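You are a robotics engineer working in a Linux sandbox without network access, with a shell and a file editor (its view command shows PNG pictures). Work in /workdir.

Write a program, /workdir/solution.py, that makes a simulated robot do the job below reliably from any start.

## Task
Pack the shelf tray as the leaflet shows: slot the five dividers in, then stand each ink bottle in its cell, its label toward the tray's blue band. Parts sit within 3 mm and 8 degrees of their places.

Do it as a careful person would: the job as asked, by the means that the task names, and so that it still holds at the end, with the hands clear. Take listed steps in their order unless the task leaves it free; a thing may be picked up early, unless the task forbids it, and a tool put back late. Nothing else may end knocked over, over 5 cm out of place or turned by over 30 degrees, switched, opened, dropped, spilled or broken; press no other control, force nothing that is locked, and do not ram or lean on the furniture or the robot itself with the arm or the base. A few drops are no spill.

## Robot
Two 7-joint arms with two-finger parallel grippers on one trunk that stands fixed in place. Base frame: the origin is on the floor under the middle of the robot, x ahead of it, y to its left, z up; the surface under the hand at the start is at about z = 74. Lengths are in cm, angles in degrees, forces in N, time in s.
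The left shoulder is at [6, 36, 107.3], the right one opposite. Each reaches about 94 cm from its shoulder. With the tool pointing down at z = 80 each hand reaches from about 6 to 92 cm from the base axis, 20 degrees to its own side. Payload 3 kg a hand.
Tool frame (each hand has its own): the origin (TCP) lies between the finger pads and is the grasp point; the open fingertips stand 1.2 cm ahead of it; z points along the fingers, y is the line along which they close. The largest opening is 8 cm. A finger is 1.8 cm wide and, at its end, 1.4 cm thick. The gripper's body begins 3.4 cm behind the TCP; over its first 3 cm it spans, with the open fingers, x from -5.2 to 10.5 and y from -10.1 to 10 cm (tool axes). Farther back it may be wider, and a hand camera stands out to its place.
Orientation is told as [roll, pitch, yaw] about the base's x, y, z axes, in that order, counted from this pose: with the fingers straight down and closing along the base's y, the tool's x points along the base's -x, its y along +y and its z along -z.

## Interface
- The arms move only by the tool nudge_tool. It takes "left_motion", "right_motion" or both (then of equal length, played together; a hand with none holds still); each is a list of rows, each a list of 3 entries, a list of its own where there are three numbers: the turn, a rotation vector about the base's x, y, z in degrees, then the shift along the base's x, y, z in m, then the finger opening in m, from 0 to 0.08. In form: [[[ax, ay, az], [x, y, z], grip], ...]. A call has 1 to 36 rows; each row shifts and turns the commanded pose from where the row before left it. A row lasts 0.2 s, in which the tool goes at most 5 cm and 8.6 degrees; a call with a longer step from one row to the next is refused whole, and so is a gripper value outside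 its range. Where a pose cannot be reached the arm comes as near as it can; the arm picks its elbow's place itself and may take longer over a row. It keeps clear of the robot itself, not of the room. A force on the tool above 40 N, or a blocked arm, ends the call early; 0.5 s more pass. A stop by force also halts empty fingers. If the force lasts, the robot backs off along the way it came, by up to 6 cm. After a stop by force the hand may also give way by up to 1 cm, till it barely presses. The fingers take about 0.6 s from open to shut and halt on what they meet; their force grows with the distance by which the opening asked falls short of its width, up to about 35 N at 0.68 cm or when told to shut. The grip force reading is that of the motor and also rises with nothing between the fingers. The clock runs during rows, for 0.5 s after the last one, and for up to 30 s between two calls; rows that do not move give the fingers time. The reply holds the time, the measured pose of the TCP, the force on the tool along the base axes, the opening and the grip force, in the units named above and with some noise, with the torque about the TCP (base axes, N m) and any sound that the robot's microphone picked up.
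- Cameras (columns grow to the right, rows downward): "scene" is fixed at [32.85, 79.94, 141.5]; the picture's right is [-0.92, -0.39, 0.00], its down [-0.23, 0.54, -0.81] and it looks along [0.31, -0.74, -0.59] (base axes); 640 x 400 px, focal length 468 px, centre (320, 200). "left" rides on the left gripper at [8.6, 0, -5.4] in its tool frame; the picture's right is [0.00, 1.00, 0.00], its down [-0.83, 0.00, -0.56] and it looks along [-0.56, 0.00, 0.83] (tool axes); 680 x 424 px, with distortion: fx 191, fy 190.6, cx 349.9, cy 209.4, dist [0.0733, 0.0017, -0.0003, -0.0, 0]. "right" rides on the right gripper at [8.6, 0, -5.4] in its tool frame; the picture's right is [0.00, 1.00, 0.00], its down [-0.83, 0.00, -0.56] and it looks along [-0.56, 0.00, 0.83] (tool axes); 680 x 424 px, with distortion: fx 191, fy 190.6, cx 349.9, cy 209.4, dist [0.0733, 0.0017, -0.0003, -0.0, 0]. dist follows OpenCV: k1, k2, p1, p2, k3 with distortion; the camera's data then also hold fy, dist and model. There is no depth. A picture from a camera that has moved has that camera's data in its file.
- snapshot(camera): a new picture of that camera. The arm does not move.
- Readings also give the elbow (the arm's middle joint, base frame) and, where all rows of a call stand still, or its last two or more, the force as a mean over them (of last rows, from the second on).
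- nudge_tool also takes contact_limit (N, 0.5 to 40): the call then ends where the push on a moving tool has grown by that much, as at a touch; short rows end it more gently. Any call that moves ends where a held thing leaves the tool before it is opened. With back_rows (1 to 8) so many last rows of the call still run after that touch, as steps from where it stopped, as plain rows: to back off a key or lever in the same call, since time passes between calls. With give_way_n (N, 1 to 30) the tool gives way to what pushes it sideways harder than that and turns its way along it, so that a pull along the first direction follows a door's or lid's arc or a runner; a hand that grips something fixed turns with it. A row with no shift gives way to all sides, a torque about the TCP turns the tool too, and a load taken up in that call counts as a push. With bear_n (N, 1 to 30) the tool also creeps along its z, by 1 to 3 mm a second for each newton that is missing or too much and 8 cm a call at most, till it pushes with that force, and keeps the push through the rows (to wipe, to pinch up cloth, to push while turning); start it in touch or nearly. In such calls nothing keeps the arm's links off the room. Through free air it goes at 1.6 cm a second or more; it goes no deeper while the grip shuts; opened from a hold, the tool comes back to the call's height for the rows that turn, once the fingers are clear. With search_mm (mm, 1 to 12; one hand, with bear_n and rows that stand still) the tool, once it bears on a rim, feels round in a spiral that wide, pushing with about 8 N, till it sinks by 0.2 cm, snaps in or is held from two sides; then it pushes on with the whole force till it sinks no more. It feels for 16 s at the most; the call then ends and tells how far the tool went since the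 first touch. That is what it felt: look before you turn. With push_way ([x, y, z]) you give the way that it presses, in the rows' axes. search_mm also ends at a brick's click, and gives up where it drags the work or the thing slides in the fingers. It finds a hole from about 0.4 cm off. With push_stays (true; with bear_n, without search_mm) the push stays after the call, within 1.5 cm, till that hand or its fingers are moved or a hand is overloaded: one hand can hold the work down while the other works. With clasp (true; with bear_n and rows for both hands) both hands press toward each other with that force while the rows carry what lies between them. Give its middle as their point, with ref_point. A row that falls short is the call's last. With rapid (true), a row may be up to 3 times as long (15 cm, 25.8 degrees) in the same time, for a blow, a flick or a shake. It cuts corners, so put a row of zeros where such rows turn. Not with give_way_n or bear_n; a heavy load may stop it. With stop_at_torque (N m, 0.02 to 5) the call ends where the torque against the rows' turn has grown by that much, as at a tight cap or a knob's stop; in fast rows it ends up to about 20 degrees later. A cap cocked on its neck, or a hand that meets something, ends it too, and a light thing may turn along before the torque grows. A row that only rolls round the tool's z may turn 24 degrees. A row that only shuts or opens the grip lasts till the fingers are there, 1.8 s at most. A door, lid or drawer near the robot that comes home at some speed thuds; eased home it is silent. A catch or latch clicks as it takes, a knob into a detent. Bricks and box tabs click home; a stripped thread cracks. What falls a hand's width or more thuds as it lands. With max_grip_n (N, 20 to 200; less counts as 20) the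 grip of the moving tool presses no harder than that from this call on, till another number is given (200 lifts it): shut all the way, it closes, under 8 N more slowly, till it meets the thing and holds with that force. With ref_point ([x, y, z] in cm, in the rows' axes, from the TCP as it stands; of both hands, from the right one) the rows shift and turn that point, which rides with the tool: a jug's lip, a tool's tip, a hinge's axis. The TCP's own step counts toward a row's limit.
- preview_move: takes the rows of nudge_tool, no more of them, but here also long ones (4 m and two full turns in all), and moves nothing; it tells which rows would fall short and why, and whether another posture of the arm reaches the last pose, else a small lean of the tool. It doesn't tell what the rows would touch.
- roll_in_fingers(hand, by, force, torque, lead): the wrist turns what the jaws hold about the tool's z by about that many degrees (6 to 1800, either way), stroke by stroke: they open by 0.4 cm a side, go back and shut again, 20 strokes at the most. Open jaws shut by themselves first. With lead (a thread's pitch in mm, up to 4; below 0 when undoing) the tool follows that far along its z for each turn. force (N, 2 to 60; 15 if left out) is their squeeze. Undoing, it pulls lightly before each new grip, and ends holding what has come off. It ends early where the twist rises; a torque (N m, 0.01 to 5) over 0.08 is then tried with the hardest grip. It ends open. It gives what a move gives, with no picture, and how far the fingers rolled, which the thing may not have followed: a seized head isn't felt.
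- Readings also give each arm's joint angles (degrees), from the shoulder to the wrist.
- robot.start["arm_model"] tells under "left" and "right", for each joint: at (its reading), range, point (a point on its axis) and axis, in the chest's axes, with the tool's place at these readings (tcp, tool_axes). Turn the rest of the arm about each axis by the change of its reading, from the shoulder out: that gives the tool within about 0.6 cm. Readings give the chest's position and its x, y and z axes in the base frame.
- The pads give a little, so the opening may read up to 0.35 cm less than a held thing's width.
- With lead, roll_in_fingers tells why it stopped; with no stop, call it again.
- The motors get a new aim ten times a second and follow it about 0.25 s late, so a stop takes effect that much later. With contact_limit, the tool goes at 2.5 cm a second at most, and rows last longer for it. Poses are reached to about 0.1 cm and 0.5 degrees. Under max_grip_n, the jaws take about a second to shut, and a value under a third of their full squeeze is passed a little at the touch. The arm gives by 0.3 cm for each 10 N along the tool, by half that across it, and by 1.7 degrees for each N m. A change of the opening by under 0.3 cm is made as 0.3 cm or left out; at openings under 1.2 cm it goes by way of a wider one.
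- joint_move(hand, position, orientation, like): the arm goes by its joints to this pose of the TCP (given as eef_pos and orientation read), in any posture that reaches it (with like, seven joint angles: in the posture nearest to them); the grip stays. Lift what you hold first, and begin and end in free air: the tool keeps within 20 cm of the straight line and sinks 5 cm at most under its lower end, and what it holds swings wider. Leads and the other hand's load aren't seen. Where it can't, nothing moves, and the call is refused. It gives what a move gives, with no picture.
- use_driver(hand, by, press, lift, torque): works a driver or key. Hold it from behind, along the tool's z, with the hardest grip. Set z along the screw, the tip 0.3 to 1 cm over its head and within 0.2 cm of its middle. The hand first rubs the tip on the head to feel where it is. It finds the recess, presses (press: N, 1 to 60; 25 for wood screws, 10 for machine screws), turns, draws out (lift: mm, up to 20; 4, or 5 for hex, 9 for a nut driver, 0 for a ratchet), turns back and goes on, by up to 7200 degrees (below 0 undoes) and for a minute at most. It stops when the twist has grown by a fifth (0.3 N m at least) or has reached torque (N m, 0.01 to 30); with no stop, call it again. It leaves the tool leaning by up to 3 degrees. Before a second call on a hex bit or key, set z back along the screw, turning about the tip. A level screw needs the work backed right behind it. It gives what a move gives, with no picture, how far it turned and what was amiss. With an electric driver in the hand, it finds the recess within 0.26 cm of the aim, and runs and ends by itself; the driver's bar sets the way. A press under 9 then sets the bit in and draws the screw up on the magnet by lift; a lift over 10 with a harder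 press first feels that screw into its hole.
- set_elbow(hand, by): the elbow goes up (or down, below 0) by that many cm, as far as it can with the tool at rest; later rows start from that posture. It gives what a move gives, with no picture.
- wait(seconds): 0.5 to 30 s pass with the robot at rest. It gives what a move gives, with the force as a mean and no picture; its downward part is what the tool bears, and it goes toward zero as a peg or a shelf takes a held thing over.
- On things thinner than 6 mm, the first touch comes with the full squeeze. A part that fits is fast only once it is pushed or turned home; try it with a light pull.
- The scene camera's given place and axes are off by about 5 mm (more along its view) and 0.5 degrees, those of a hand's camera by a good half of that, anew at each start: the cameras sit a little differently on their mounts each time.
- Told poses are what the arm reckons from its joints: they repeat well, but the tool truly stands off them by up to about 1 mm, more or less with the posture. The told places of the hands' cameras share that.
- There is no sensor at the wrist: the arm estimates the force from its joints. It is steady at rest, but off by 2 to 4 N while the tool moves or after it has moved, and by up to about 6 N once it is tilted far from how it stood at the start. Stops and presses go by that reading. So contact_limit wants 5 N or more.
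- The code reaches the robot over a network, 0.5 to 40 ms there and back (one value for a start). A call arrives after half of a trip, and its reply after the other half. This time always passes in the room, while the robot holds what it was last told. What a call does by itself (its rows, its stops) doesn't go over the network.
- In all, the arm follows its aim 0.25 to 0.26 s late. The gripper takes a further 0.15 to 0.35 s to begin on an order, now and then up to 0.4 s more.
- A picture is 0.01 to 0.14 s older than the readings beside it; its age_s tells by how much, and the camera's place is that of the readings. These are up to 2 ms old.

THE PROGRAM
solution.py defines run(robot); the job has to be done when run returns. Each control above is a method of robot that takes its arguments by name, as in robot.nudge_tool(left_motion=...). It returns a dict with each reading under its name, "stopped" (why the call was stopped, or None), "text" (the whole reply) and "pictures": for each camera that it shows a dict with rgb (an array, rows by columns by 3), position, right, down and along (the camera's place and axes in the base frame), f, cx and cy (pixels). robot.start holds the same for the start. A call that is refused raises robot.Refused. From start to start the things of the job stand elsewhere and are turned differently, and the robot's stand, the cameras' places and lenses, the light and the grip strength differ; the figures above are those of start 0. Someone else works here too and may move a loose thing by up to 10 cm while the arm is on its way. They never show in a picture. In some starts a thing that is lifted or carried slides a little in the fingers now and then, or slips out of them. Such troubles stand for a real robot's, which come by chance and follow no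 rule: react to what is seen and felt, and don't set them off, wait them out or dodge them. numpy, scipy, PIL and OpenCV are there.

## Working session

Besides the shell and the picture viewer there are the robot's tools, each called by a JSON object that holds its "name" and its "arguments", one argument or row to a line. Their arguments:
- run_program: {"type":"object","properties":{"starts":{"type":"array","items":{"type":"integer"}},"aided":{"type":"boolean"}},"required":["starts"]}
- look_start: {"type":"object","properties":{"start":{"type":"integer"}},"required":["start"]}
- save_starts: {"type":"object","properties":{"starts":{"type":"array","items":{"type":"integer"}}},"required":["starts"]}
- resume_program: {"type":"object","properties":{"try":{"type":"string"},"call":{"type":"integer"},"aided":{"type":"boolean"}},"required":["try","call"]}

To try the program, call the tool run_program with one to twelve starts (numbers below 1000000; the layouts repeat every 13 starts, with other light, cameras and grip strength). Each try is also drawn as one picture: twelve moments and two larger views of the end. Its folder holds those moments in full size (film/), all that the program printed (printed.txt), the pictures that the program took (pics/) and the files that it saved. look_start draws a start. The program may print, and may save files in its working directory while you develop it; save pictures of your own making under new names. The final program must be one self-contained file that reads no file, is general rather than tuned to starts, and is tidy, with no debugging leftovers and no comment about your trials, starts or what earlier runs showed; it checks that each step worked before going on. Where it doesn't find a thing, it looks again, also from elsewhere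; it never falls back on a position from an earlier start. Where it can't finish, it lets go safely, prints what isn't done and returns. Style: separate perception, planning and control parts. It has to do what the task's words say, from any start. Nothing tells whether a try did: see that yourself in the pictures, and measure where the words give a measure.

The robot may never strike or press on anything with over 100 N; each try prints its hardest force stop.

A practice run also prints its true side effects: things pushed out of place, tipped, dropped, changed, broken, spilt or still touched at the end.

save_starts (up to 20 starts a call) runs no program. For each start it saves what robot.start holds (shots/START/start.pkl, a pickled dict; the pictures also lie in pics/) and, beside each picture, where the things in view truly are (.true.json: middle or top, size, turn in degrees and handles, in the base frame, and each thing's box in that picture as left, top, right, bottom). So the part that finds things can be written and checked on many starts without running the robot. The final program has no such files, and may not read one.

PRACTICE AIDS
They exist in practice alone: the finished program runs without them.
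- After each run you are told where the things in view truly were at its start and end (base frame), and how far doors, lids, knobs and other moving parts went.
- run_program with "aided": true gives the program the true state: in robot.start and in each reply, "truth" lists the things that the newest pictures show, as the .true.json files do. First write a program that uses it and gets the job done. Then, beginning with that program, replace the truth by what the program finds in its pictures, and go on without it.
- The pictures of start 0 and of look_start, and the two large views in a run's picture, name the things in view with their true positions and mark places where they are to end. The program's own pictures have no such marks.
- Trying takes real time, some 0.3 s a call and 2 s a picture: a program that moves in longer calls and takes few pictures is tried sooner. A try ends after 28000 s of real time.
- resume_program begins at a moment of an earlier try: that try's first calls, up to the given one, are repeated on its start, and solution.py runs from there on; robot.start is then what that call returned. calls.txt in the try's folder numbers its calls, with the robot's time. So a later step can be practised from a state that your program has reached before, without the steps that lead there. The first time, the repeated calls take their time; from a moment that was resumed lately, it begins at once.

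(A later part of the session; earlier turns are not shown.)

```bash
cd /workdir && ls && ls dev src && wc -l src/*.py && cat mk.sh && cat dev/tail.py
```

```text
dev
lay.py
mk.sh
pics
runs
shots
solution.py
src
start0
v
dev:
D.py
P.py
a.log
aided1.py
b.log
base.py
baseline1.py
cal.pkl
cases.pkl
drop.py
e1.py
e2.py
ed.py
ev.py
f_div.py
force.py
found.pkl
g1.py
g2.py
g3.py
geo.py
grips.pkl
lint.py
logs.py
old_stray.py
pl.sh
poses_a.pkl
poses_b.pkl
poses_c.pkl
poses_d.pkl
reach.py
sc.py
score.py
src_before_recovery
t1.py
t10.py
t11.py
t12.py
t13.py
t14.py
t15.py
t2.py
t3.py
t4.py
t5.py
t6.py
t7.py
t8.py
t9.py
tail.py
u1.py
u2.py
u3.py
u4.py
u5.py
u6.py
u7.py
w1.py
w2.py
w3.py
w4.py
w5.py
w6.py
w7.py
w8.py
w9.py
x1.py
x2.py
x3.py
x4.py
y1.py
y2.py
y3.py
y4.py
y5.py
y6.py
y7.py
y8.py
y9.py

src:
0_head.py
1_view.py
2_card.py
3_bottle.py
4_table.py
4_zstray.py
5_world.py
6_plan.py
7_control.py
8_job.py
9_pack.py
   127 src/0_head.py
   192 src/1_view.py
   176 src/2_card.py
   197 src/3_bottle.py
   158 src/4_table.py
   247 src/4_zstray.py
   321 src/5_world.py
   396 src/6_plan.py
   119 src/7_control.py
   263 src/8_job.py
   443 src/9_pack.py
  2639 total
#!/bin/bash
cd /workdir; cat src/[0-9]*.py "$@" > solution.py; python -c "import ast;ast.parse(open('solution.py').read())"; wc -l solution.py


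# ---------------------------------------------------------------- development only
import pickle, time, traceback
_run = run
LOG = []
CUR = {}
def _stack(): return '>'.join(f.name for f in traceback.extract_stack()[:-2] if f.name not in ('work', 'fill_all', 'fill', 'attempt', 'advance', 'go_to_see', 'views_round') and any(f.name in vars(c) for c in (Packer, Handler, Scout)))
def _state():
    p = CUR.get('p')
    if p is None: return None
    w = p.world
    return dict(tray=w.tray, rack=w.rack, fixed=[(b.pose, b.half) for b in w.fixed], tray_missing=w.tray_missing, parts=[dict(copy.deepcopy(vars(x))) for x in w.parts],
                mounts={h: a.mount.error.copy() for h, a in p.arms.items()}, hand=p.arm.hand, hold=None if p.arm.hold is None else p.arm.hold.pose)
class Proxy:
    def __init__(s, r): s.r = r; s.start = r.start; s.Refused = r.Refused; s.n = 0; s.clock = 0; s.truth = {}
    def __getattr__(s, name):
        def call(**kw):
            st = _stack()
            if s.n >= MAX_CALLS or CUR['p'].setbacks > MAX_SETBACKS: raise RuntimeError('dev cutoff')
            if HOOK: kw = HOOK(s, name, kw, st) or kw
            r = getattr(s.r, name)(**kw); s.n += 1
            e = dict(kind=name, tag=st, n=s.n, truth=r.get('truth'), state=_state())
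            if name == 'snapshot':
                h = kw['camera']; p = dict(r['pictures'][h]); p['png'] = cv2.imencode('.png', p.pop('rgb'))[1]
                e.update(kind='snap', hand=h, pic=p, opening=CUR['p'].arms[h].opening, pose=CUR['p'].arms[h].pose)
                print(f"{s.n:4d} {s.clock:6.1f} snap {h[0]} {st}")
            else:
                e.update(rep={k: v for k, v in r.items() if k not in ('pictures', 'truth')}, args=kw); s.clock = r.get('clock', s.clock)
                for h in HANDS:
                    if h + '_motion' in kw or kw.get('hand') == h:
                        print(f"{s.n:4d} {s.clock:6.1f} {name[:5]} {h[0]} {st} n{len(kw.get(h + '_motion', []))} p{r[h + '_eef_pos']} o{r[h + '_orientation']} F{r[h + '_wrist_force']} g{r[h + '_opening']} j{[round(q) for q in r[h + '_joint angles'][:3]]} {(r['stopped'] or '')[:70]}")
            LOG.append(e)
            return r
        return call
HOOK = None
MAX_CALLS, MAX_SETBACKS = 480, 6
_init = Packer.__init__
def _i(self, robot): CUR['p'] = self; _init(self, robot)
Packer.__init__ = _i
def run(robot):
    t0 = time.process_time()
    for h in HANDS:
        if h not in robot.start.get('pictures', {}): continue
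        p = dict(robot.start['pictures'][h]); p['png'] = cv2.imencode('.png', p.pop('rgb'))[1]
        LOG.append(dict(kind='snap', tag='start', n=0, hand=h, pic=p, opening=8, truth=robot.start.get('truth'), state=None, pose=None))
    try: _run(Proxy(robot))
    except Exception: print('CRASH', traceback.format_exc())
    finally:
        LOG.append(dict(kind='end', tag='end', n=-1, truth=None, state=_state()))
        pickle.dump(LOG, open('log.pkl', 'wb'))
    print('cpu %.0f' % (time.process_time() - t0)); print(' ' * 3000)
```

```bash
cd /workdir && cat src/0_head.py src/1_view.py src/2_card.py
```

```text
"""Packs the shelf tray: five dividers into their slots, then ten ink bottles into their cells.

Lengths are in cm and angles in degrees; frames are 4 x 4 matrices in the robot's base frame.
The file has four parts: perception, planning, control, and the job that ties them together.
"""
import contextlib
import copy
import functools
from dataclasses import dataclass, field

import cv2
import numpy as np
from scipy import ndimage
from scipy.spatial.transform import Rotation, Slerp

# ======================================================================================
# The parts and the robot
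# ======================================================================================

TABLE_Z = 74.0

# Tray frame: origin under the middle of the tray, x along it, the blue band on the -y wall.
TRAY_HALF = np.array([12.65, 5.15])
TRAY_HEIGHT, TRAY_FLOOR = 4.0, 0.4
CARD = 0.3
SLOTS_X = (-7.5, -2.5, 2.5, 7.5)
COLUMNS_X = (-10.0, -5.0, 0.0, 5.0, 10.0)
ROWS_Y = (2.5, -2.5)                # the leaflet fills the back row first
COLOURS = ("red", "orange", "green", "blue", "purple")

# Divider frame: origin in the middle of the foot, x along the card.
DIVIDER_HEIGHT = 3.6
LONG_HALF, SHORT_HALF = 13.2, 5.7
EAR_LENGTH, EAR_HEIGHT = 0.9, 1.8
SLOT_MOUTH = 0.9

# Bottle frame: origin in the middle of the foot, the label on the -y face.
BOTTLE_HALF = 2.2
SHOULDER_HEIGHT = 5.8
BOTTLE_HEIGHT = 7.8
CAP_RADIUS = 1.4

HANDS = ("left", "right")
SIDE = {"left": 1.0, "right": -1.0}
SHOULDER = {"left": np.array([6.0, 36.0, 107.3]), "right": np.array([6.0, -36.0, 107.3])}
WRIST_BEHIND, WRIST_ASIDE = 20.7, 8.8       # from the TCP to the wrist's joint, along and across the tool
LEAST_REACH, FULL_REACH = 28.0, 70.8        # from the shoulder to the wrist's joint
TWIST_MIDDLE, FULL_TWIST = {"left": -45.0, "right": 45.0}, 150.0
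CROSS_REACH = 28.0                          # how far a hand may go to the other one's side
TOOL_DOWN = np.diag([-1.0, 1.0, -1.0])


# ======================================================================================
# Geometry
# ======================================================================================

def wrap(angle, period=360.0):
    return (angle + period / 2) % period - period / 2


def turn(rotvec):
    return Rotation.from_rotvec(rotvec, degrees=True).as_matrix()


def turn_of(matrix):
    return Rotation.from_matrix(matrix[:3, :3]).as_rotvec(degrees=True)


def rigid(position, rotation):
    out = np.eye(4)
    out[:3, :3], out[:3, 3] = rotation, position
    return out


def frame(x=0.0, y=0.0, z=0.0, yaw=0.0):
    c, s = np.cos(np.radians(yaw)), np.sin(np.radians(yaw))
    return np.array([[c, -s, 0, x], [s, c, 0, y], [0, 0, 1, z], [0, 0, 0, 1.0]])


def tool_frame(position, yaw, tilt=0.0):
    """The tool pointing down, heading at yaw, its fingers leaning ahead by tilt."""
    return rigid(position, frame(yaw=yaw)[:3, :3] @ turn([0, -tilt, 0]) @ TOOL_DOWN)


def inverse(pose):
    return rigid(-pose[:3, 3] @ pose[:3, :3], pose[:3, :3].T)


def apply(pose, points):
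    return np.asarray(points, float) @ pose[:3, :3].T + pose[:3, 3]


def raised(pose, height):
    return frame(z=height) @ pose


def yaw_of(pose):
    """Heading taken from the y axis, which a lean of the tool leaves level."""
    return np.degrees(np.arctan2(-pose[0, 1], pose[1, 1]))


def turned_like(pose, other, period=180):
    """A pose turned by whole periods so that it heads most nearly like another."""
    return pose @ frame(yaw=period * np.round((yaw_of(other) - yaw_of(pose)) / period))


def gap(a, b):
    """Distance and angle between two frames."""
    return np.linalg.norm(a[:3, 3] - b[:3, 3]), np.linalg.norm(turn_of(inverse(a) @ b))


def grid(*axes):
    return np.stack(np.meshgrid(*axes, indexing="ij"), -1).reshape(-1, len(axes))


def span(low, high, step):
    return np.linspace(low, high, max(2, int(np.ceil((high - low) / step)) + 1))


def between(a, b, share):
    return rigid(a[:3, 3] + share * (b - a)[:3, 3], turn(share * turn_of(b @ inverse(a))) @ a[:3, :3])


# What goes where in the tray, in the leaflet's order.
DIVIDER_PLACES = [("long", frame(z=TRAY_FLOOR))] + [("short", frame(x, 0, TRAY_FLOOR, 90)) for x in SLOTS_X]
BOTTLE_PLACES = [(colour, frame(x, y, TRAY_FLOOR)) for y in ROWS_Y for colour, x in zip(COLOURS, COLUMNS_X)]


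# ======================================================================================
# Perception: pictures
# ======================================================================================

CAMERA_MOUNT = rigid([8.6, 0.0, -5.4], turn([0, -34.208, 0]) @ turn([0, 0, 90]))
LAST_CLEAR_ROW = 362        # below it a hand's camera sees the gripper's body
# Each colour's hue, half its range, and the least saturation that sets it apart from grey and card.
HUES = {"red": (355.0, 12.0, 0.12), "orange": (19.0, 7.0, 0.22), "green": (138.0, 25.0, 0.06),
        "blue": (229.0, 10.0, 0.06), "purple": (280.0, 20.0, 0.06), "brown": (33.0, 10.0, 0.2)}


@dataclass
class Block:
    """A box with rounded upright edges; half is measured to the outside."""
    pose: np.ndarray
    half: tuple
    radius: float = 0.0

    def entry(self, starts, ends):
        """The share of each straight way at which it enters the block; 1 or more if it doesn't."""
        back = inverse(self.pose)
        starts = apply(back, starts)
        way = apply(back, ends) - starts
        way = np.where(np.abs(way) < 1e-9, 1e-9, way)
        a, b = (-np.array(self.half) - starts) / way, (np.array(self.half) - starts) / way
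        enter, leave = np.minimum(a, b).max(-1), np.maximum(a, b).min(-1)
        return np.where((enter < leave) & (leave > 0), enter, 1.0)

    def surface(self, step):
        """Points all over its faces."""
        points = grid(*(span(-half, half, step) for half in self.half))
        points = points[np.isclose(np.abs(points), self.half).any(1)]
        core = np.clip(points[:, :2], self.radius - np.array(self.half[:2]), np.array(self.half[:2]) - self.radius)
        out = points[:, :2] - core
        points[:, :2] = core + out * np.minimum(1, self.radius / (np.linalg.norm(out, axis=1, keepdims=True) + 1e-9))
        return apply(self.pose, points)

    def distance(self, points):
        q = np.abs(apply(inverse(self.pose), points)) - self.half
        side = q[..., :2] + self.radius
        flat = np.linalg.norm(np.maximum(side, 0), axis=-1) + np.minimum(side.max(-1), 0) - self.radius
        both = np.stack([flat, q[..., 2]], -1)
        return np.linalg.norm(np.maximum(both, 0), axis=-1) + np.minimum(both.max(-1), 0)


def finger_blocks(tool, opening):
    blocks = []
    for side in (-1, 1):
        blocks.append(Block(tool @ frame(0, side * (opening / 2 + 0.7), 0.1), (1.05, 0.85, 1.25)))
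        blocks.append(Block(tool @ frame(0, side * (opening / 2 + 1.6), -2.3), (1.25, 1.3, 1.3)))
    return blocks


class Mount:
    """How far a hand's camera truly sits from where it is told to be."""

    def __init__(self):
        self.error = np.eye(4)


class View:
    """One picture of a hand's camera, balanced so that the table top is neutral and of brightness 1."""

    def __init__(self, picture, mount, opening):
        u, _, v = np.linalg.svd(np.array([picture[k] for k in ("right", "down", "along")], float).T)
        self.told = rigid(picture["position"], u @ v)
        self.tool = self.told @ inverse(CAMERA_MOUNT)
        self.mount, self.opening = mount, opening
        self.focal = np.array([picture["f"], picture.get("fy", picture["f"])], float)
        self.centre = np.array([picture["cx"], picture["cy"]], float)
        self.lens = np.array(picture.get("dist", np.zeros(5)), float)
        self.rgb = self._balanced(np.asarray(picture["rgb"], np.float32))
        self.fingers = finger_blocks(self.tool, opening)

    @staticmethod
    def _balanced(rgb):
        pixels = rgb[:LAST_CLEAR_ROW:4, ::4].reshape(-1, 3) + 1
        light = pixels.mean(1)
        grey = (np.ptp(pixels, axis=1) < 0.3 * light) & (light > 0.3 * np.percentile(light, 90))
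        pixels = pixels[grey] if grey.sum() > 100 else pixels
        warmth = pixels[:, 0] / pixels[:, 2]
        return rgb / np.median(pixels[warmth <= np.percentile(warmth, 60)], axis=0)

    def from_tool(self):
        """The same picture with the tool's frame in place of the base frame."""
        view = copy.copy(self)
        view.told, view.tool, view.fingers = CAMERA_MOUNT, np.eye(4), finger_blocks(np.eye(4), self.opening)
        return view

    @property
    def pose(self):
        return self.told @ self.mount.error

    @property
    def eye(self):
        return self.pose[:3, 3]

    def project(self, points):
        q = apply(inverse(self.pose), points)
        depth = np.maximum(q[..., 2], 1e-3 + 0.2 * np.hypot(q[..., 0], q[..., 1]))
        x, y = q[..., 0] / depth, q[..., 1] / depth
        k1, k2, p1, p2, k3 = self.lens
        r = x * x + y * y
        grow = 1 + r * (k1 + r * (k2 + r * k3))
        bent = (x * grow + 2 * p1 * x * y + p2 * (r + 2 * x * x), y * grow + p1 * (r + 2 * y * y) + 2 * p2 * x * y)
        return np.stack(bent, -1) * self.focal + self.centre

    def rays(self, pixels):
        """Unit vectors from the eye through a list of pixels."""
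        matrix = np.array([[self.focal[0], 0, self.centre[0]], [0, self.focal[1], self.centre[1]], [0, 0, 1]])
        flat = cv2.undistortPoints(np.reshape(pixels, (-1, 1, 2)).astype(float), matrix, self.lens)[:, 0]
        rays = np.column_stack([flat, np.ones(len(flat))]) @ self.pose[:3, :3].T
        return rays / np.linalg.norm(rays, axis=1, keepdims=True)

    def inside(self, pixels, margin=3):
        u, v = pixels[..., 0], pixels[..., 1]
        return (u > margin) & (u < self.rgb.shape[1] - 1 - margin) & (v > margin) & (v < LAST_CLEAR_ROW)

    def sees(self, points, blocks=()):
        seen = self.inside(self.project(points))
        for block in [*self.fingers, *blocks]:
            seen &= block.entry(self.eye, points) >= 1
        return seen

    def sample(self, pixels, image=None):
        """Values of the picture, or of a map made from it, at an array of pixels."""
        image = self.rgb if image is None else image
        flat = pixels.reshape(-1, 2).astype(np.float32)
        padded = np.resize(flat, (-(-len(flat) // 256), 256, 2))
        values = cv2.remap(image, padded, None, cv2.INTER_LINEAR, borderMode=cv2.BORDER_REPLICATE)
        return values.reshape(-1, *image.shape[2:])[:len(flat)].reshape(pixels.shape[:-1] + image.shape[2:])

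    def colours(self, points):
        return self.sample(self.project(points))


def hue_of(rgb):
    """Hue in degrees and saturation of an array of colours."""
    hsv = cv2.cvtColor(np.ascontiguousarray(rgb, np.float32).reshape(1, -1, 3), cv2.COLOR_RGB2HSV)
    return hsv[0, :, 0].reshape(rgb.shape[:-1]), hsv[0, :, 1].reshape(rgb.shape[:-1])


def ramp(value, low, high):
    return np.clip((value - low) / (high - low), 0, 1)


def likeness(rgb, colour, faint=0.12):
    """From 0 to 1: how well each pixel fits a named colour."""
    hue, saturation = hue_of(rgb)
    middle, width, least = HUES[colour]
    value, faint = rgb.max(-1), max(faint, least)
    return (ramp(np.abs(wrap(hue - middle)), width + 4, width)
            * ramp(saturation * value / (value + 0.08), faint, 2 * faint))


@dataclass
class Marks:
    """Points of a model, each with the line in one picture on which it was found."""
    view: View
    points: np.ndarray
    pixels: np.ndarray
    normals: np.ndarray
    sigma: np.ndarray

    def misses(self, pose):
        return ((self.view.project(apply(pose, self.points)) - self.pixels) * self.normals).sum(1) / self.sigma


@dataclass
class Fit:
    pose: np.ndarray
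    share: float        # of the model's marks in sight, how many agree
    count: int          # how many are in sight


def solve(misses, start, spread, rounds=4):
    """Robust least squares; spread tells how far each unknown is expected to lie from zero."""
    x, spread = np.array(start, float), np.asarray(spread, float)
    for _ in range(rounds):
        r = misses(x)
        slope = np.stack([(misses(x + step) - r) / 1e-3 for step in 1e-3 * np.eye(len(x))], 1)
        weight = 1 / (1 + (r / 2.5) ** 2)
        normal = slope.T @ (slope * weight[:, None]) + np.diag(spread ** -2.0)
        x -= np.linalg.solve(normal, slope.T @ (weight * r) + x / spread ** 2)
    return x


def shifted(pose, x):
    """A pose moved in its own axes, by x, y and yaw or by three shifts and a rotation vector."""
    return pose @ (frame(x[0], x[1], 0, x[2]) if len(x) == 3 else rigid(x[:3], turn(x[3:])))


# ======================================================================================
# Perception: the tray and the dividers, by the flutes that show on their cut edges
# ======================================================================================

FLUTE_PITCH = 0.765
FLUTES_ASIDE = (-0.08, -0.075)      # the pattern lies off the middle of the card


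def strips_along(a, b, pieces):
    """Straight pieces of a cut edge, as rows of middle and half-length vector."""
    a, b = np.array(a, float), np.array(b, float)
    return [(a + (b - a) * (k + 0.5) / pieces, (b - a) / pieces / 2 * 0.86) for k in range(pieces)]


def rim_strips():
    x, y = TRAY_HALF - CARD / 2
    strips = [strip for side in (-1, 1) for strip in strips_along((-x, side * y, 0), (x, side * y, 0), 5)
              + strips_along((side * x, -y, 0), (side * x, y, 0), 2)]
    return moved_strips(frame(*FLUTES_ASIDE, TRAY_HEIGHT), np.array(strips))


def top_strips(long):
    x = 12.5 if long else 5.0
    return np.array(strips_along((-x, 0, DIVIDER_HEIGHT), (x, 0, DIVIDER_HEIGHT), 5 if long else 2))


def moved_strips(pose, strips):
    return np.stack([apply(pose, strips[:, 0]), strips[:, 1] @ pose[:3, :3].T], 1)


def flute_marks(view, pose, strips, search, blocks=()):
    """Finds each strip's chequered pattern sideways of its place. Also counts the strips that should show."""
    along = np.linspace(-1, 1, 49)
    aside = np.arange(-search - 0.3, search + 0.301, 0.04)
    length = np.linalg.norm(strips[:, 1], axis=1)
    normal = np.cross([0, 0, 1], strips[:, 1]) / length[:, None]
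    line = strips[:, None, 0] + along[None, :, None] * strips[:, None, 1]
    seen = view.sees(apply(pose, line) + [0, 0, 0.05], blocks)
    patch = view.colours(apply(pose, line[:, None] + aside[None, :, None, None] * normal[:, None, None]))
    red = patch[..., 0]
    contrast = red / (red.mean((1, 2), keepdims=True) + 0.15)
    weight = ndimage.gaussian_filter1d(seen * 1.0, 2, axis=1, mode="constant") * seen
    weight /= weight.sum(1, keepdims=True) + 1e-9
    contrast -= (contrast * weight[:, None]).sum(2, keepdims=True)

    def amplitude(pitch):
        wave = np.exp(2j * np.pi * along * length[:, None] / pitch) * weight
        return np.abs((contrast * wave[:, None]).sum(2))

    strength = amplitude(FLUTE_PITCH)
    clutter = (amplitude(FLUTE_PITCH * 1.6) + amplitude(FLUTE_PITCH * 0.7)) / 2
    strength = ndimage.gaussian_filter1d(strength, 2.0, axis=1)
    rows = np.arange(len(strips))
    best = strength[:, 6:-6].argmax(1) + 6
    low, peak, high = (strength[rows, best + k] for k in (-1, 0, 1))
    offset = aside[best] + 0.04 * np.clip((high - low) / (2 * (2 * peak - low - high) + 1e-9), -1, 1)
    middle = (line * weight[..., None]).sum(1)
    found_at = apply(pose, middle + offset[:, None] * normal)
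    pixels = view.project(found_at)
    way = view.project(found_at + 0.1 * (strips[:, 1] / length[:, None]) @ pose[:3, :3].T) - pixels
    normals = way[:, ::-1] * [1, -1] / (np.linalg.norm(way, axis=1, keepdims=True) + 1e-9)
    across = np.abs(((view.project(found_at + 0.1 * normal @ pose[:3, :3].T) - pixels) * normals).sum(1))
    expected = (seen.mean(1) > 0.55) & (np.minimum(across, np.linalg.norm(way, axis=1)) > 0.55)
    clutter = ndimage.uniform_filter1d(clutter, 7, axis=1)[rows, best]
    found = (seen.mean(1) > 0.55) & (peak > 0.008) & (peak > 2.5 * clutter) & (peak >= np.maximum(low, high))
    sigma = 0.12 + 0.6 * clutter / (peak + 1e-9) + 0.01 * across * 10
    marks = Marks(view, middle[found], pixels[found], normals[found], sigma[found])
    return marks, (found | expected).sum()


def fit_strips(views, pose, strips, blocks=(), searches=(0.8, 0.3), spread=(1.0, 1.0, 5.0)):
    """Slides a thing on the table until its cut edges lie on the flutes that the views show."""
    x = np.zeros(3)
    for search in searches:
        hits = [flute_marks(view, shifted(pose, x), strips, search, blocks) for view in views]

        def misses(x):
            return np.concatenate([marks.misses(shifted(pose, x)) for marks, _ in hits])

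        x = solve(misses, x, spread, rounds=6)
    count = sum(count for _, count in hits)
    return Fit(shifted(pose, x), (np.abs(misses(x)) < 5).sum() / max(2, count), count)


def calibrate(views, pose, strips, blocks=()):
    """Finds the error of one camera's mount, and the tray's pose, from views taken with the hand turned."""
    mount = views[0].mount
    x = np.zeros(9)

    def misses(x):
        mount.error = shifted(np.eye(4), x[3:])
        return np.concatenate([marks.misses(shifted(pose, x[:3])) for marks in hits])

    for search in (1.0, 0.5, 0.25):
        hits = [flute_marks(view, shifted(pose, x[:3]), strips, search, blocks)[0] for view in views]
        x = solve(misses, x, (1, 1, 3, 0.3, 0.3, 0.3, 0.3, 0.3, 0.3), rounds=6)
        agreeing = (np.abs(misses(x)) < 4).sum()
    return Fit(shifted(pose, x[:3]), agreeing / (len(views) * len(strips)), agreeing)


def divider_half(kind):
    return LONG_HALF if kind == "long" else SHORT_HALF


def divider_blocks(pose, kind):
    half = divider_half(kind)
    return [Block(pose @ frame(z=DIVIDER_HEIGHT / 2), (half - EAR_LENGTH, CARD / 2, DIVIDER_HEIGHT / 2)),
            Block(pose @ frame(z=DIVIDER_HEIGHT - EAR_HEIGHT / 2), (half, CARD / 2, EAR_HEIGHT / 2))]


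@dataclass
class Hold:
    """A part's pose in the tool's frame, where the camera can't follow it."""
    pose: np.ndarray

    def measure(self, views):
        return True


def flutes_shift(view, kind, pose):
    """How far along itself a held divider is from a pose in the tool's frame: its flutes stop at its ends and slots."""
    half, step = divider_half(kind), 0.04
    xs, ys = np.arange(-half - 3, half + 3, step), np.arange(-0.26, 0.27, 0.02)
    points = apply(pose, grid(xs, ys, (DIVIDER_HEIGHT,))).reshape(len(xs), len(ys), 3)
    pixels = view.project(apply(view.tool, points))
    usable = view.inside(pixels, 8).all(1) & (points[:, 0, 0] > 1.6)
    light = np.log(view.sample(pixels)[..., 0] + 0.1)
    across = light[:, 6:] - light[:, :-6]
    across = np.abs(across - ndimage.uniform_filter1d(across, round(FLUTE_PITCH / step), axis=0))
    chequer = ndimage.uniform_filter1d(across, 3, axis=1)[usable].max(1)
    chequer = np.minimum(chequer / (ndimage.uniform_filter1d(chequer, 15).max() + 1e-9), 1) - 0.5
    shifts = np.arange(-2.4, 2.41, step)
    along = xs[usable] - shifts[:, None]
    in_slot = (kind == "long") & (np.abs(along[..., None] - SLOTS_X).min(-1) < SLOT_MOUTH / 2)
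    return shifts[(((np.abs(along) < half) & ~in_slot) @ chequer - 0.1 * np.abs(shifts)).argmax()]


class DividerHold(Hold):
    """Follows a divider in the fingers by the pattern on its top edge, which the camera sees end on."""

    def __init__(self, view, kind, pose):
        shift = flutes_shift(view, kind, pose)
        self.first = self.pose = pose @ frame(shift * (abs(shift) > 0.42))
        half = divider_half(kind)
        edge = grid(np.arange(-half, half, 0.06), (0,), (DIVIDER_HEIGHT,))
        self.edge = apply(self.pose, edge)
        distance = np.linalg.norm(self.edge - CAMERA_MOUNT[:3, 3], axis=1)
        self.usable = view.inside(view.project(apply(view.tool, self.edge)), 8) & (np.abs(self.edge[:, 0]) > 1.8) & (distance < 15)
        self.pattern = self._pattern(view, self.edge)

    def _pattern(self, view, edges):
        across = cv2.blur(view.rgb[..., 0], (3, 1))
        light = np.log(view.sample(view.project(apply(view.tool, edges)), across) + 0.1)
        light = np.clip(light - ndimage.gaussian_filter1d(light, 8, axis=-1), -0.5, 0.5)[..., self.usable]
        return light / (np.linalg.norm(light, axis=-1, keepdims=True) + 1e-9)

    def measure(self, views):
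        """Updates the divider's pose in the tool's frame; tells whether the pictures showed it."""
        def slide(x):
            return rigid([x[0], 0, x[1]], turn([0, x[2], 0]))

        def match(tries):
            edges = np.array([apply(slide(x), self.edge) for x in tries])
            alike = np.mean([self._pattern(view, edges) @ self.pattern for view in views], axis=0)
            return alike - 0.03 * np.linalg.norm(tries / [0.5, 0.5, 5], axis=1)

        best = np.zeros(3)
        if match(best[None])[0] < 0.9:
            for scale in (1.0, 0.25, 0.06):
                tries = best + scale * grid(np.linspace(-0.9, 0.9, 13), np.linspace(-0.9, 0.9, 13), np.linspace(-12, 12, 17))
                best = tries[match(tries).argmax()]
        shown = match(best[None])[0] > 0.6
        if shown:
            self.pose = slide(best) @ self.first
        return shown
```

```bash
cd /workdir && cat src/3_bottle.py src/4_table.py
```

```text
# ======================================================================================
# Perception: the bottles, by their coloured outlines, cap tops and labels
# ======================================================================================

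BODY_ROUNDING = 0.5
DISC_RADIUS = 0.98
EDGE_INSET = 0.7        # pixels by which a glossy thing's colour ends short of its outline
LABEL_LOW, LABEL_HIGH = 2.16, 4.41
MIRRORING = ("green", "purple")     # glass that mirrors brown card changes its hue, but still steps toward it


def bottle_blocks(pose):
    cap = (BOTTLE_HEIGHT - SHOULDER_HEIGHT) / 2
    return [Block(pose @ frame(z=SHOULDER_HEIGHT / 2), (BOTTLE_HALF, BOTTLE_HALF, SHOULDER_HEIGHT / 2), BODY_ROUNDING),
            Block(pose @ frame(z=SHOULDER_HEIGHT + cap), (CAP_RADIUS, CAP_RADIUS, cap), CAP_RADIUS)]


def disc_outline():
    outs = np.array([frame(yaw=yaw)[:3, 0] for yaw in range(0, 360, 36)])
    return np.array([DISC_RADIUS * outs + [0, 0, BOTTLE_HEIGHT], np.cross([0, 0, 1], outs), outs])


def bottle_outline(eye, labelled):
    """Where the colour ends for an eye in the bottle's frame: points, their tangents and outward ways."""
    half = np.array([BOTTLE_HALF, BOTTLE_HALF, SHOULDER_HEIGHT / 2]) - BODY_ROUNDING
    axes, rows = np.eye(3), []
    for k in range(3):
        for a, b in grid((-1, 1), (-1, 1))[..., None] * axes[[k - 1, k - 2]]:
            middle = (a + b) * half + [0, 0, SHOULDER_HEIGHT / 2]
            out = np.cross(axes[k], middle - eye)
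            out *= np.sign(out @ (a + b)) / np.linalg.norm(out)
            if min(out @ a, out @ b) > -0.05:
                rows += [(middle + t * half * axes[k] + BODY_ROUNDING * out, axes[k], out)
                         for t in (-0.9, -0.45, 0, 0.45, 0.9)]
    if eye[2] - BOTTLE_HEIGHT > 0.3 * np.linalg.norm(eye[:2]):
        rows += list(disc_outline().transpose(1, 0, 2))
    if labelled and -eye[1] - BOTTLE_HALF > 0.3 * np.linalg.norm(eye[::2] - [0, LABEL_HIGH]):
        for x in (-1.3, 0, 1.3):
            rows += [((x, -BOTTLE_HALF, LABEL_LOW), axes[0], axes[2]), ((x, -BOTTLE_HALF, LABEL_HIGH), axes[0], -axes[2])]
    return np.array(rows).reshape(-1, 3, 3).transpose(1, 0, 2)


def edge_marks(view, colour, pose, outline, search, blocks=()):
    """Finds where a colour ends, up to search cm from each point of an outline. Also counts those in sight."""
    points, tangents, outs = outline
    placed = apply(pose, points)
    seen = view.sees(placed, blocks)
    if not seen.any():
        return Marks(view, np.zeros((0, 3)), np.zeros((0, 2)), np.zeros((0, 2)), np.zeros(0)), 0
    points, placed = points[seen], placed[seen]
    pixels = view.project(placed)
    way = view.project(placed + 0.05 * tangents[seen] @ pose[:3, :3].T) - pixels
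    normals = way[:, ::-1] * [1, -1] / (np.linalg.norm(way, axis=1, keepdims=True) + 1e-9)
    normals *= np.sign(((view.project(placed + 0.05 * outs[seen] @ pose[:3, :3].T) - pixels) * normals).sum(1))[:, None]
    reach = max(2.0, search * view.focal[0] / np.linalg.norm(placed - view.eye, axis=1).mean())
    steps = np.arange(-np.ceil(reach) - 3, np.ceil(reach) + 3.1, 0.5)
    line = pixels[:, None] + steps[None, :, None] * normals[:, None]
    rgb = sum(view.sample(line + k * (normals[:, ::-1] * [1, -1])[:, None]) for k in (-1, 0, 1)) / 3
    like = likeness(ndimage.uniform_filter1d(rgb, 3, axis=1), colour, faint=0.06)
    tint = rgb - rgb.mean(-1, keepdims=True)
    across = tint[:, :-10] - tint[:, 10:]
    across /= np.linalg.norm(across, axis=-1, keepdims=True) + 1e-6
    fall = ((tint[:, 3:-7] - tint[:, 7:-3]) * across).sum(-1)
    inner = np.maximum(like[:, :-10], like[:, 2:-8])
    if colour in MIRRORING:
        inner = np.maximum(inner, ramp(np.abs(wrap(hue_of(across + 1)[0] - HUES[colour][0])), 45, 30))
    gate = inner * (1 - 0.9 * like[:, 10:])
    crest = (fall[:, 1:-1] >= np.maximum(fall[:, :-2], fall[:, 2:])) * (fall * gate)[:, 1:-1]
    best = (crest * np.exp(-0.5 * (steps[6:-6] / reach) ** 2)).argmax(1) + 1
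    rows = np.arange(len(points))
    low, peak, high = (fall[rows, best + k] for k in (-1, 0, 1))
    offset = steps[best + 5] + 0.5 * np.clip((high - low) / (2 * (2 * peak - low - high) + 1e-9), -1, 1)
    found = (crest[rows, best - 1] > 0.015) & (gate[rows, best] > 0.3)
    marks = Marks(view, points[found], (pixels + (offset[:, None] + EDGE_INSET) * normals)[found], normals[found],
                  0.25 + 0.02 / peak[found])
    return marks, len(points)


def own_cap(pose):
    return Block(pose @ frame(z=6.7), (1.3, 1.3, 1.0))


def fit_outline(views, colour, outline, place, spread, blocks=(), searches=(0.8, 0.4, 0.2)):
    """Fits the pose place(x) to the views; outline(view, pose) gives the points at which the colour ends."""
    x = np.zeros(len(spread))
    for search in searches:
        pose = place(x)
        hits = [edge_marks(view, colour, pose, outline(view, pose), search, [own_cap(pose), *blocks]) for view in views]

        def misses(x):
            pose = place(x)
            return np.concatenate([marks.misses(pose) for marks, _ in hits])

        x = solve(misses, x, spread)
    count = sum(count for _, count in hits)
    return Fit(place(x), (np.abs(misses(x)) < 3).sum() / max(12, count), count)


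def fit_bottle(views, colour, pose, spread, blocks=(), labelled=False, searches=(0.8, 0.4, 0.2)):
    """Fits a bottle near a pose: on its level if spread has three entries, freely if it has six."""
    def outline(view, pose):
        return bottle_outline(apply(inverse(pose), view.eye), labelled)

    middle = frame(z=BOTTLE_HEIGHT / 2)
    return fit_outline(views, colour, outline, lambda x: shifted(pose @ middle, x) @ inverse(middle), spread, blocks, searches)


def bottle_filling(view, colour, pose, blocks=()):
    """How much of a bottle's coloured surface is in sight, and how well the picture fits there."""
    band = grid((-1.2, 0, 1.2), (-BOTTLE_HALF,), (1.3, 4.9))
    points = np.vstack([apply(frame(yaw=yaw), band) for yaw in (0, 90, 180, 270)]
                       + [grid((-1.55, 1.55), (-1.55, 1.55), (SHOULDER_HEIGHT,)), grid((-0.4, 0.4), (-0.4, 0.4), (BOTTLE_HEIGHT,))])
    normals = np.repeat([[0, -1, 0], [1, 0, 0], [0, 1, 0], [-1, 0, 0], [0, 0, 1]], [6, 6, 6, 6, 8], axis=0)
    rays = apply(inverse(pose), view.eye) - points
    placed = apply(pose, points)
    seen = ((rays * normals).sum(1) > 0.25 * np.linalg.norm(rays, axis=1)) & view.sees(
        placed, [own_cap(pose), *blocks])
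    return seen.sum() / 14, likeness(view.colours(placed), colour)[seen].sum() / max(1, seen.sum())


def label_evidence(view, colour, pose, blocks=()):
    """For each of the four faces, from -y round by +x: above 0 where the label shows, below 0 where it doesn't."""
    evidence = np.zeros(4)
    for k in range(4):
        face = pose @ frame(yaw=90 * k)
        label = apply(face, grid(np.linspace(-1.2, 1.2, 5), (-BOTTLE_HALF,), (2.6, 3.0, 3.4, 3.8, 4.1)))
        ray = view.eye - label[12]
        slant, distance = -face[:3, 1] @ ray / np.linalg.norm(ray), np.linalg.norm(ray)
        seen = view.sees(label, blocks)
        if slant < 0.2 or seen.sum() < 6:
            continue
        rgb = view.colours(label)[seen]
        coloured = likeness(rgb, colour).mean()
        pale = ((hue_of(rgb)[1] < 0.25) & (rgb.max(-1) > 0.25)).mean()
        weight = seen.mean() * ramp(slant, 0.15, 0.45) * min(1.0, (25 / distance) ** 2)
        evidence[k] = weight * (ramp(coloured, 0.35, 0.15) * ramp(pale, 0.3, 0.6) - ramp(coloured, 0.5, 0.8))
    return evidence


def cap_tops(view, step=0.2):
    """Guesses at standing bottles: coloured discs in dark rings, at the height of a cap. Rows of colour, x, y."""
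    xs, ys = (np.arange(c - 32, c + 32, step) for c in view.eye[:2])
    plane = grid(xs, ys, [TABLE_Z + BOTTLE_HEIGHT]).reshape(len(xs), len(ys), 3)
    pixels = view.project(plane)
    rgb = view.sample(pixels)
    rise = view.eye[2] - plane[0, 0, 2]
    usable = view.inside(pixels, 6) & (np.linalg.norm(plane - view.eye, axis=-1) < 2.6 * rise)
    radius = np.linalg.norm(grid(*[np.arange(-8, 9) * step] * 2), axis=1).reshape(17, 17)

    def mean(image, low, high):
        kernel = ((radius >= low) & (radius < high)).astype(np.float32)
        return cv2.filter2D(image.astype(np.float32), -1, kernel / kernel.sum())

    value = rgb.max(-1)
    dark = ramp(mean(value, 1.15, 1.4) / (mean(value, 0, 0.85) + 0.01), 0.95, 0.45)
    guesses = []
    for colour in COLOURS:
        score = mean(likeness(rgb, colour), 0, 0.85) * dark * usable
        peaks = np.argwhere((score > 0.35) & (score == ndimage.maximum_filter(score, 15)))
        guesses += [(score[i, j], colour, xs[i], ys[j]) for i, j in peaks]
    return [guess[1:] for guess in sorted(guesses, reverse=True)[:24]]


def fit_standing(views, colour, pose, blocks=()):
    """The best fit of an upright bottle near a pose; its yaw is only known to a quarter turn."""
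    fits = [fit_bottle(views, colour, pose @ frame(yaw=yaw), (1, 1, 30), blocks) for yaw in (0, 30, 60)]
    return max(fits, key=lambda fit: fit.share)


class BottleHold(Hold):
    """Follows a bottle in the fingers by its outline as the camera saw it at the grasp."""

    def __init__(self, view, colour, pose, labelled):
        self.colour = colour
        self.first = self.pose = inverse(view.tool) @ pose
        points, tangents, outs = outline = bottle_outline(apply(inverse(pose), view.eye), labelled)
        marks, _ = edge_marks(view, colour, pose, outline, 0.2, [own_cap(pose)])
        found = (points[:, None] == marks.points).all(2).any(1)
        ahead = Marks(view, marks.points + 0.1 * outs[found], marks.pixels, marks.normals, marks.sigma)
        off = 0.1 * marks.misses(pose) / (marks.misses(pose) - ahead.misses(pose))
        self.outline = np.array([marks.points + off[:, None] * outs[found], tangents[found], outs[found]])[:, np.abs(off) < 0.2]

    def measure(self, views):
        """Updates the bottle's pose in the tool's frame; tells whether the pictures showed it."""
        def place(x):
            return rigid([x[0], 0, x[1]], turn([0, x[2], 0])) @ self.first @ frame(yaw=x[3])

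        views = [view.from_tool() for view in views]
        fits = [fit_outline(views, self.colour, lambda *_: self.outline, place, spread, (), searches)
                for spread, searches in (((0.03, 0.03, 0.3, 0.4), (0.1,)), ((0.1, 0.1, 1.5, 1.5), (0.3, 0.2, 0.1)),
                                         ((0.4, 0.4, 6.0, 6.0), (1.0, 0.6, 0.3, 0.15)))]
        best = max(zip(fits, (0.12, 0.08, 0.0)), key=lambda pair: pair[0].share + pair[1])[0]
        if best.share > 0.4:
            self.pose = best.pose
        return best.share > 0.4


# ======================================================================================
# Perception: where things are on the table
# ======================================================================================

MAP_STEP = 0.25
MAP_X, MAP_Y = np.arange(24, 110, MAP_STEP), np.arange(-62, 66, MAP_STEP)

# Rack frame: origin on the table under the long divider's slot, x along that slot.
RACK_THICKNESS, RAIL_HEIGHT = 0.8, 2.6
RACK_MIDDLE, RACK_HALF = (0.0, -7.0), (13.5, 8.5)
RACK_SLOTS = [frame(z=RACK_THICKNESS)] + [frame(x, -9.5, RACK_THICKNESS, 90) for x in (-7.5, -2.0, 3.5, 9.0)]

# Leaflet frame: origin in the middle of its front foot, y toward its back.
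LEAFLET_HALF, LEAFLET_LEAN, LEAFLET_LENGTH = 21.2, 20.0, 30.0


def in_work_area(points):
    return (points[..., 0] > 28) & (points[..., 0] < 100) & (np.abs(points[..., 1]) < 56)


def brownness(rgb):
    hue, saturation = hue_of(rgb)
    return ramp(np.abs(hue - 33), 12, 7) * ramp(saturation, 0.3, 0.42)


def paperness(rgb):
    return ramp((rgb[..., 0] - rgb[..., 2]) / (rgb[..., 0] + 0.05), 0.04, 0.09) * ramp(hue_of(rgb)[1], 0.35, 0.28)


def thin_lines(rgb):
    """Thin dark brown lines on a pale ground, as the tray's rim looks from afar."""
    blue = np.log(cv2.GaussianBlur(rgb[..., 2], (0, 0), 0.6) + 0.05)
    groove = cv2.morphologyEx(blue, cv2.MORPH_BLACKHAT, np.ones((5, 5)))
    warm = ramp((rgb[..., 0] - rgb[..., 2]) / (rgb[..., 0] + 0.05), 0.05, 0.2)
    return ramp(groove, 0.02, 0.2) * warm * ramp(cv2.blur(brownness(rgb), (11, 11)), 0.8, 0.5)


def table_map(views, height, feature):
    """A feature of the pictures, laid on a level plane over the table and averaged over the views."""
    plane = grid(MAP_X, MAP_Y, [TABLE_Z + height]).reshape(len(MAP_X), len(MAP_Y), 3)
    total, weights = 0.0, 0.02
    for view in views:
        distance = np.linalg.norm(plane - view.eye, axis=-1)
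        steep = (view.eye[2] - TABLE_Z - height) / distance
        seen = np.repeat(np.repeat(view.sees(plane[::4, ::4]), 4, 0), 4, 1)[:len(MAP_X), :len(MAP_Y)]
        weight = seen * steep * (steep > 0.35) * np.minimum(1, 25 / distance) ** 2
        total, weights = total + weight * feature(view.colours(plane)), weights + weight
    return (total / weights).astype(np.float32)


def map_distance(block):
    return block.distance(grid(MAP_X, MAP_Y, [TABLE_Z])).reshape(len(MAP_X), len(MAP_Y))


def best_places(image, plus, minus, yaws, count):
    """Poses at which a map is high on one set of points and low on another, the best first, with scores."""
    size = int(np.linalg.norm(np.vstack([plus, minus]), axis=1).max() / MAP_STEP) + 2
    best, best_yaw = np.full(image.shape, -1.0), np.zeros(image.shape)
    for yaw in yaws:
        kernel = np.zeros((2 * size + 1, 2 * size + 1), np.float32)
        for points, sign in ((plus, 1), (minus, -1)):
            cells = np.rint(points @ frame(yaw=yaw)[:2, :2].T / MAP_STEP).astype(int) + size
            np.add.at(kernel, tuple(cells.T), sign / len(points))
        score = cv2.filter2D(image, -1, cv2.GaussianBlur(kernel, (0, 0), 0.8), borderType=cv2.BORDER_CONSTANT)
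        best_yaw[score > best] = yaw
        best = np.maximum(best, score)
    peaks = sorted(np.argwhere(best == ndimage.maximum_filter(best, 13)).tolist(), key=lambda p: -best[tuple(p)])
    return [(frame(MAP_X[i], MAP_Y[j], TABLE_Z, best_yaw[i, j]), best[i, j]) for i, j in peaks[:count]]


def rectangle(half_x, half_y):
    """Points round a rectangle, as many on a short side as on a long one."""
    steps = np.linspace(-1, 1, 80)
    return np.vstack([grid(steps * half_x, (-half_y, half_y)), grid((-half_x, half_x), steps * half_y)])


def tray_guesses(views):
    half = TRAY_HALF - CARD / 2
    flanks = np.vstack([rectangle(*half + 0.9), rectangle(*half + 1.2), rectangle(*half - 0.9)])
    lines = np.sqrt(table_map(views, TRAY_HEIGHT, thin_lines))
    return [pose for pose, _ in best_places(lines, rectangle(*half), flanks, np.arange(0, 180, 2), 4)]


def band_evidence(view, tray, blocks=()):
    """Above 0 where the picture shows the blue band on the tray's -y wall or none on the other."""
    evidence = 0.0
    for sign, pose in ((1, tray), (-1, tray @ frame(yaw=180))):
        ends = (-11, -10, -9, -8.2, 8.2, 9, 10, 11)
        points = apply(pose, grid(ends, (-TRAY_HALF[1],), np.arange(0.2, 2.7, 0.3))).reshape(len(ends), -1, 3)
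        rays = view.eye - points[:, 3]
        slant = rays @ -pose[:3, 1] / np.linalg.norm(rays, axis=1)
        rgb = view.colours(points)
        blue = ramp(((rgb[..., 2] - rgb[..., 0]) / (rgb[..., 2] + 0.05)).max(1), 0.14, 0.28)
        evidence += sign * (view.sees(points, blocks).all(1) * ramp(slant, 0.15, 0.4) * (blue - 0.35)).mean()
    return evidence


def rack_guesses(brown):
    """Poses of the middle of the rack's board, but for a half turn."""
    half = np.array(RACK_HALF)
    board = np.vstack([rectangle(*half - inset) for inset in (0.5, 1.0, 2.0, 5.0)])
    around = np.vstack([rectangle(*half + outset) for outset in (0.5, 1.0, 2.0)])
    return [pose for pose, _ in best_places(brown, board, around, np.arange(0, 180, 2), 3)]


def fit_rack(views, middle):
    """Fits the full rack by the dividers in its slots."""
    strips = np.vstack([moved_strips(frame(*FLUTES_ASIDE) @ slot, top_strips(k == 0)) for k, slot in enumerate(RACK_SLOTS)])
    fits = [fit_strips(views, middle @ frame(yaw=yaw) @ inverse(frame(*RACK_MIDDLE)), strips, (), (1.4, 0.6, 0.3))
            for yaw in (0, 180)]
    return max(fits, key=lambda fit: fit.share)


def board_outline(view, rack):
    """Where the rack's board ends in a picture: points, their tangents and outward ways."""
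    eye, rows = apply(inverse(rack @ frame(*RACK_MIDDLE)), view.eye), []
    for out in (frame(yaw=yaw)[:3, 0] for yaw in range(0, 360, 90)):
        tangent = np.cross([0, 0, 1], out)
        reach, length = np.abs(out[:2]) @ RACK_HALF, np.abs(tangent[:2]) @ RACK_HALF
        middle = reach * out + [*RACK_MIDDLE, RACK_THICKNESS * (eye @ out < reach)]
        rows += [(middle + along * tangent, tangent, out) for along in span(1 - length, length - 1, 2)]
    return np.array(rows).transpose(1, 0, 2)


def fit_board(views, rack, blocks):
    """Fits the rack near a pose by the outline of its board."""
    return fit_outline(views, "brown", board_outline, lambda x: shifted(rack, x), (2, 2, 8), blocks, (2.0, 1.0, 0.4, 0.2))


def fit_tray(views, guesses, blocks=()):
    """The guess at the tray, refined, with which the most of its rim agrees."""
    fits = [fit_strips(views, pose, rim_strips(), blocks, searches, (3, 3, 5))
            for pose in guesses for searches in ((1.2, 0.6), (4.0, 1.2, 0.6))]
    return max(fits, key=lambda fit: fit.share * fit.count)


def leaflet_blocks(views, tray):
    across = np.linspace(-1, 1, 60) * (LEAFLET_HALF - 0.5)
    beside = grid((-LEAFLET_HALF - 1, LEAFLET_HALF + 1), np.linspace(0, 2, 10))
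    paper = table_map(views, 0, paperness) * (map_distance(Block(tray, (*TRAY_HALF, 1))) > 4)
    pose, score = best_places(paper, grid(across, (0.4, 0.8, 1.5, 3)),
                              np.vstack([grid(across, (-0.4, -0.8, -1.5)), beside]), np.arange(-130, -49, 2), 1)[0]
    slab = pose @ rigid([0, 0, 0], turn([-LEAFLET_LEAN, 0, 0])) @ frame(0, 4, LEAFLET_LENGTH / 2)
    return [Block(slab, (LEAFLET_HALF + 1, 4, LEAFLET_LENGTH / 2))] if score > 0.3 else []


def carton_blocks(brown, rack):
    """Large brown things other than the rack."""
    places = grid(MAP_X, MAP_Y, [TABLE_Z])
    away = map_distance(Block(rack @ frame(*RACK_MIDDLE), (*RACK_HALF, 1))) > 10
    labels, count = ndimage.label(ndimage.binary_opening((cv2.blur(brown, (17, 17)) > 0.5) & away, np.ones((17, 17))))
    blocks = []
    for k in range(1, count + 1):
        middle, size, angle = cv2.minAreaRect(places[labels.ravel() == k, :2].astype(np.float32))
        blocks.append(Block(frame(*middle, TABLE_Z + 6, angle), (size[0] / 2 + 1, size[1] / 2 + 1, 6)))
    return blocks
```

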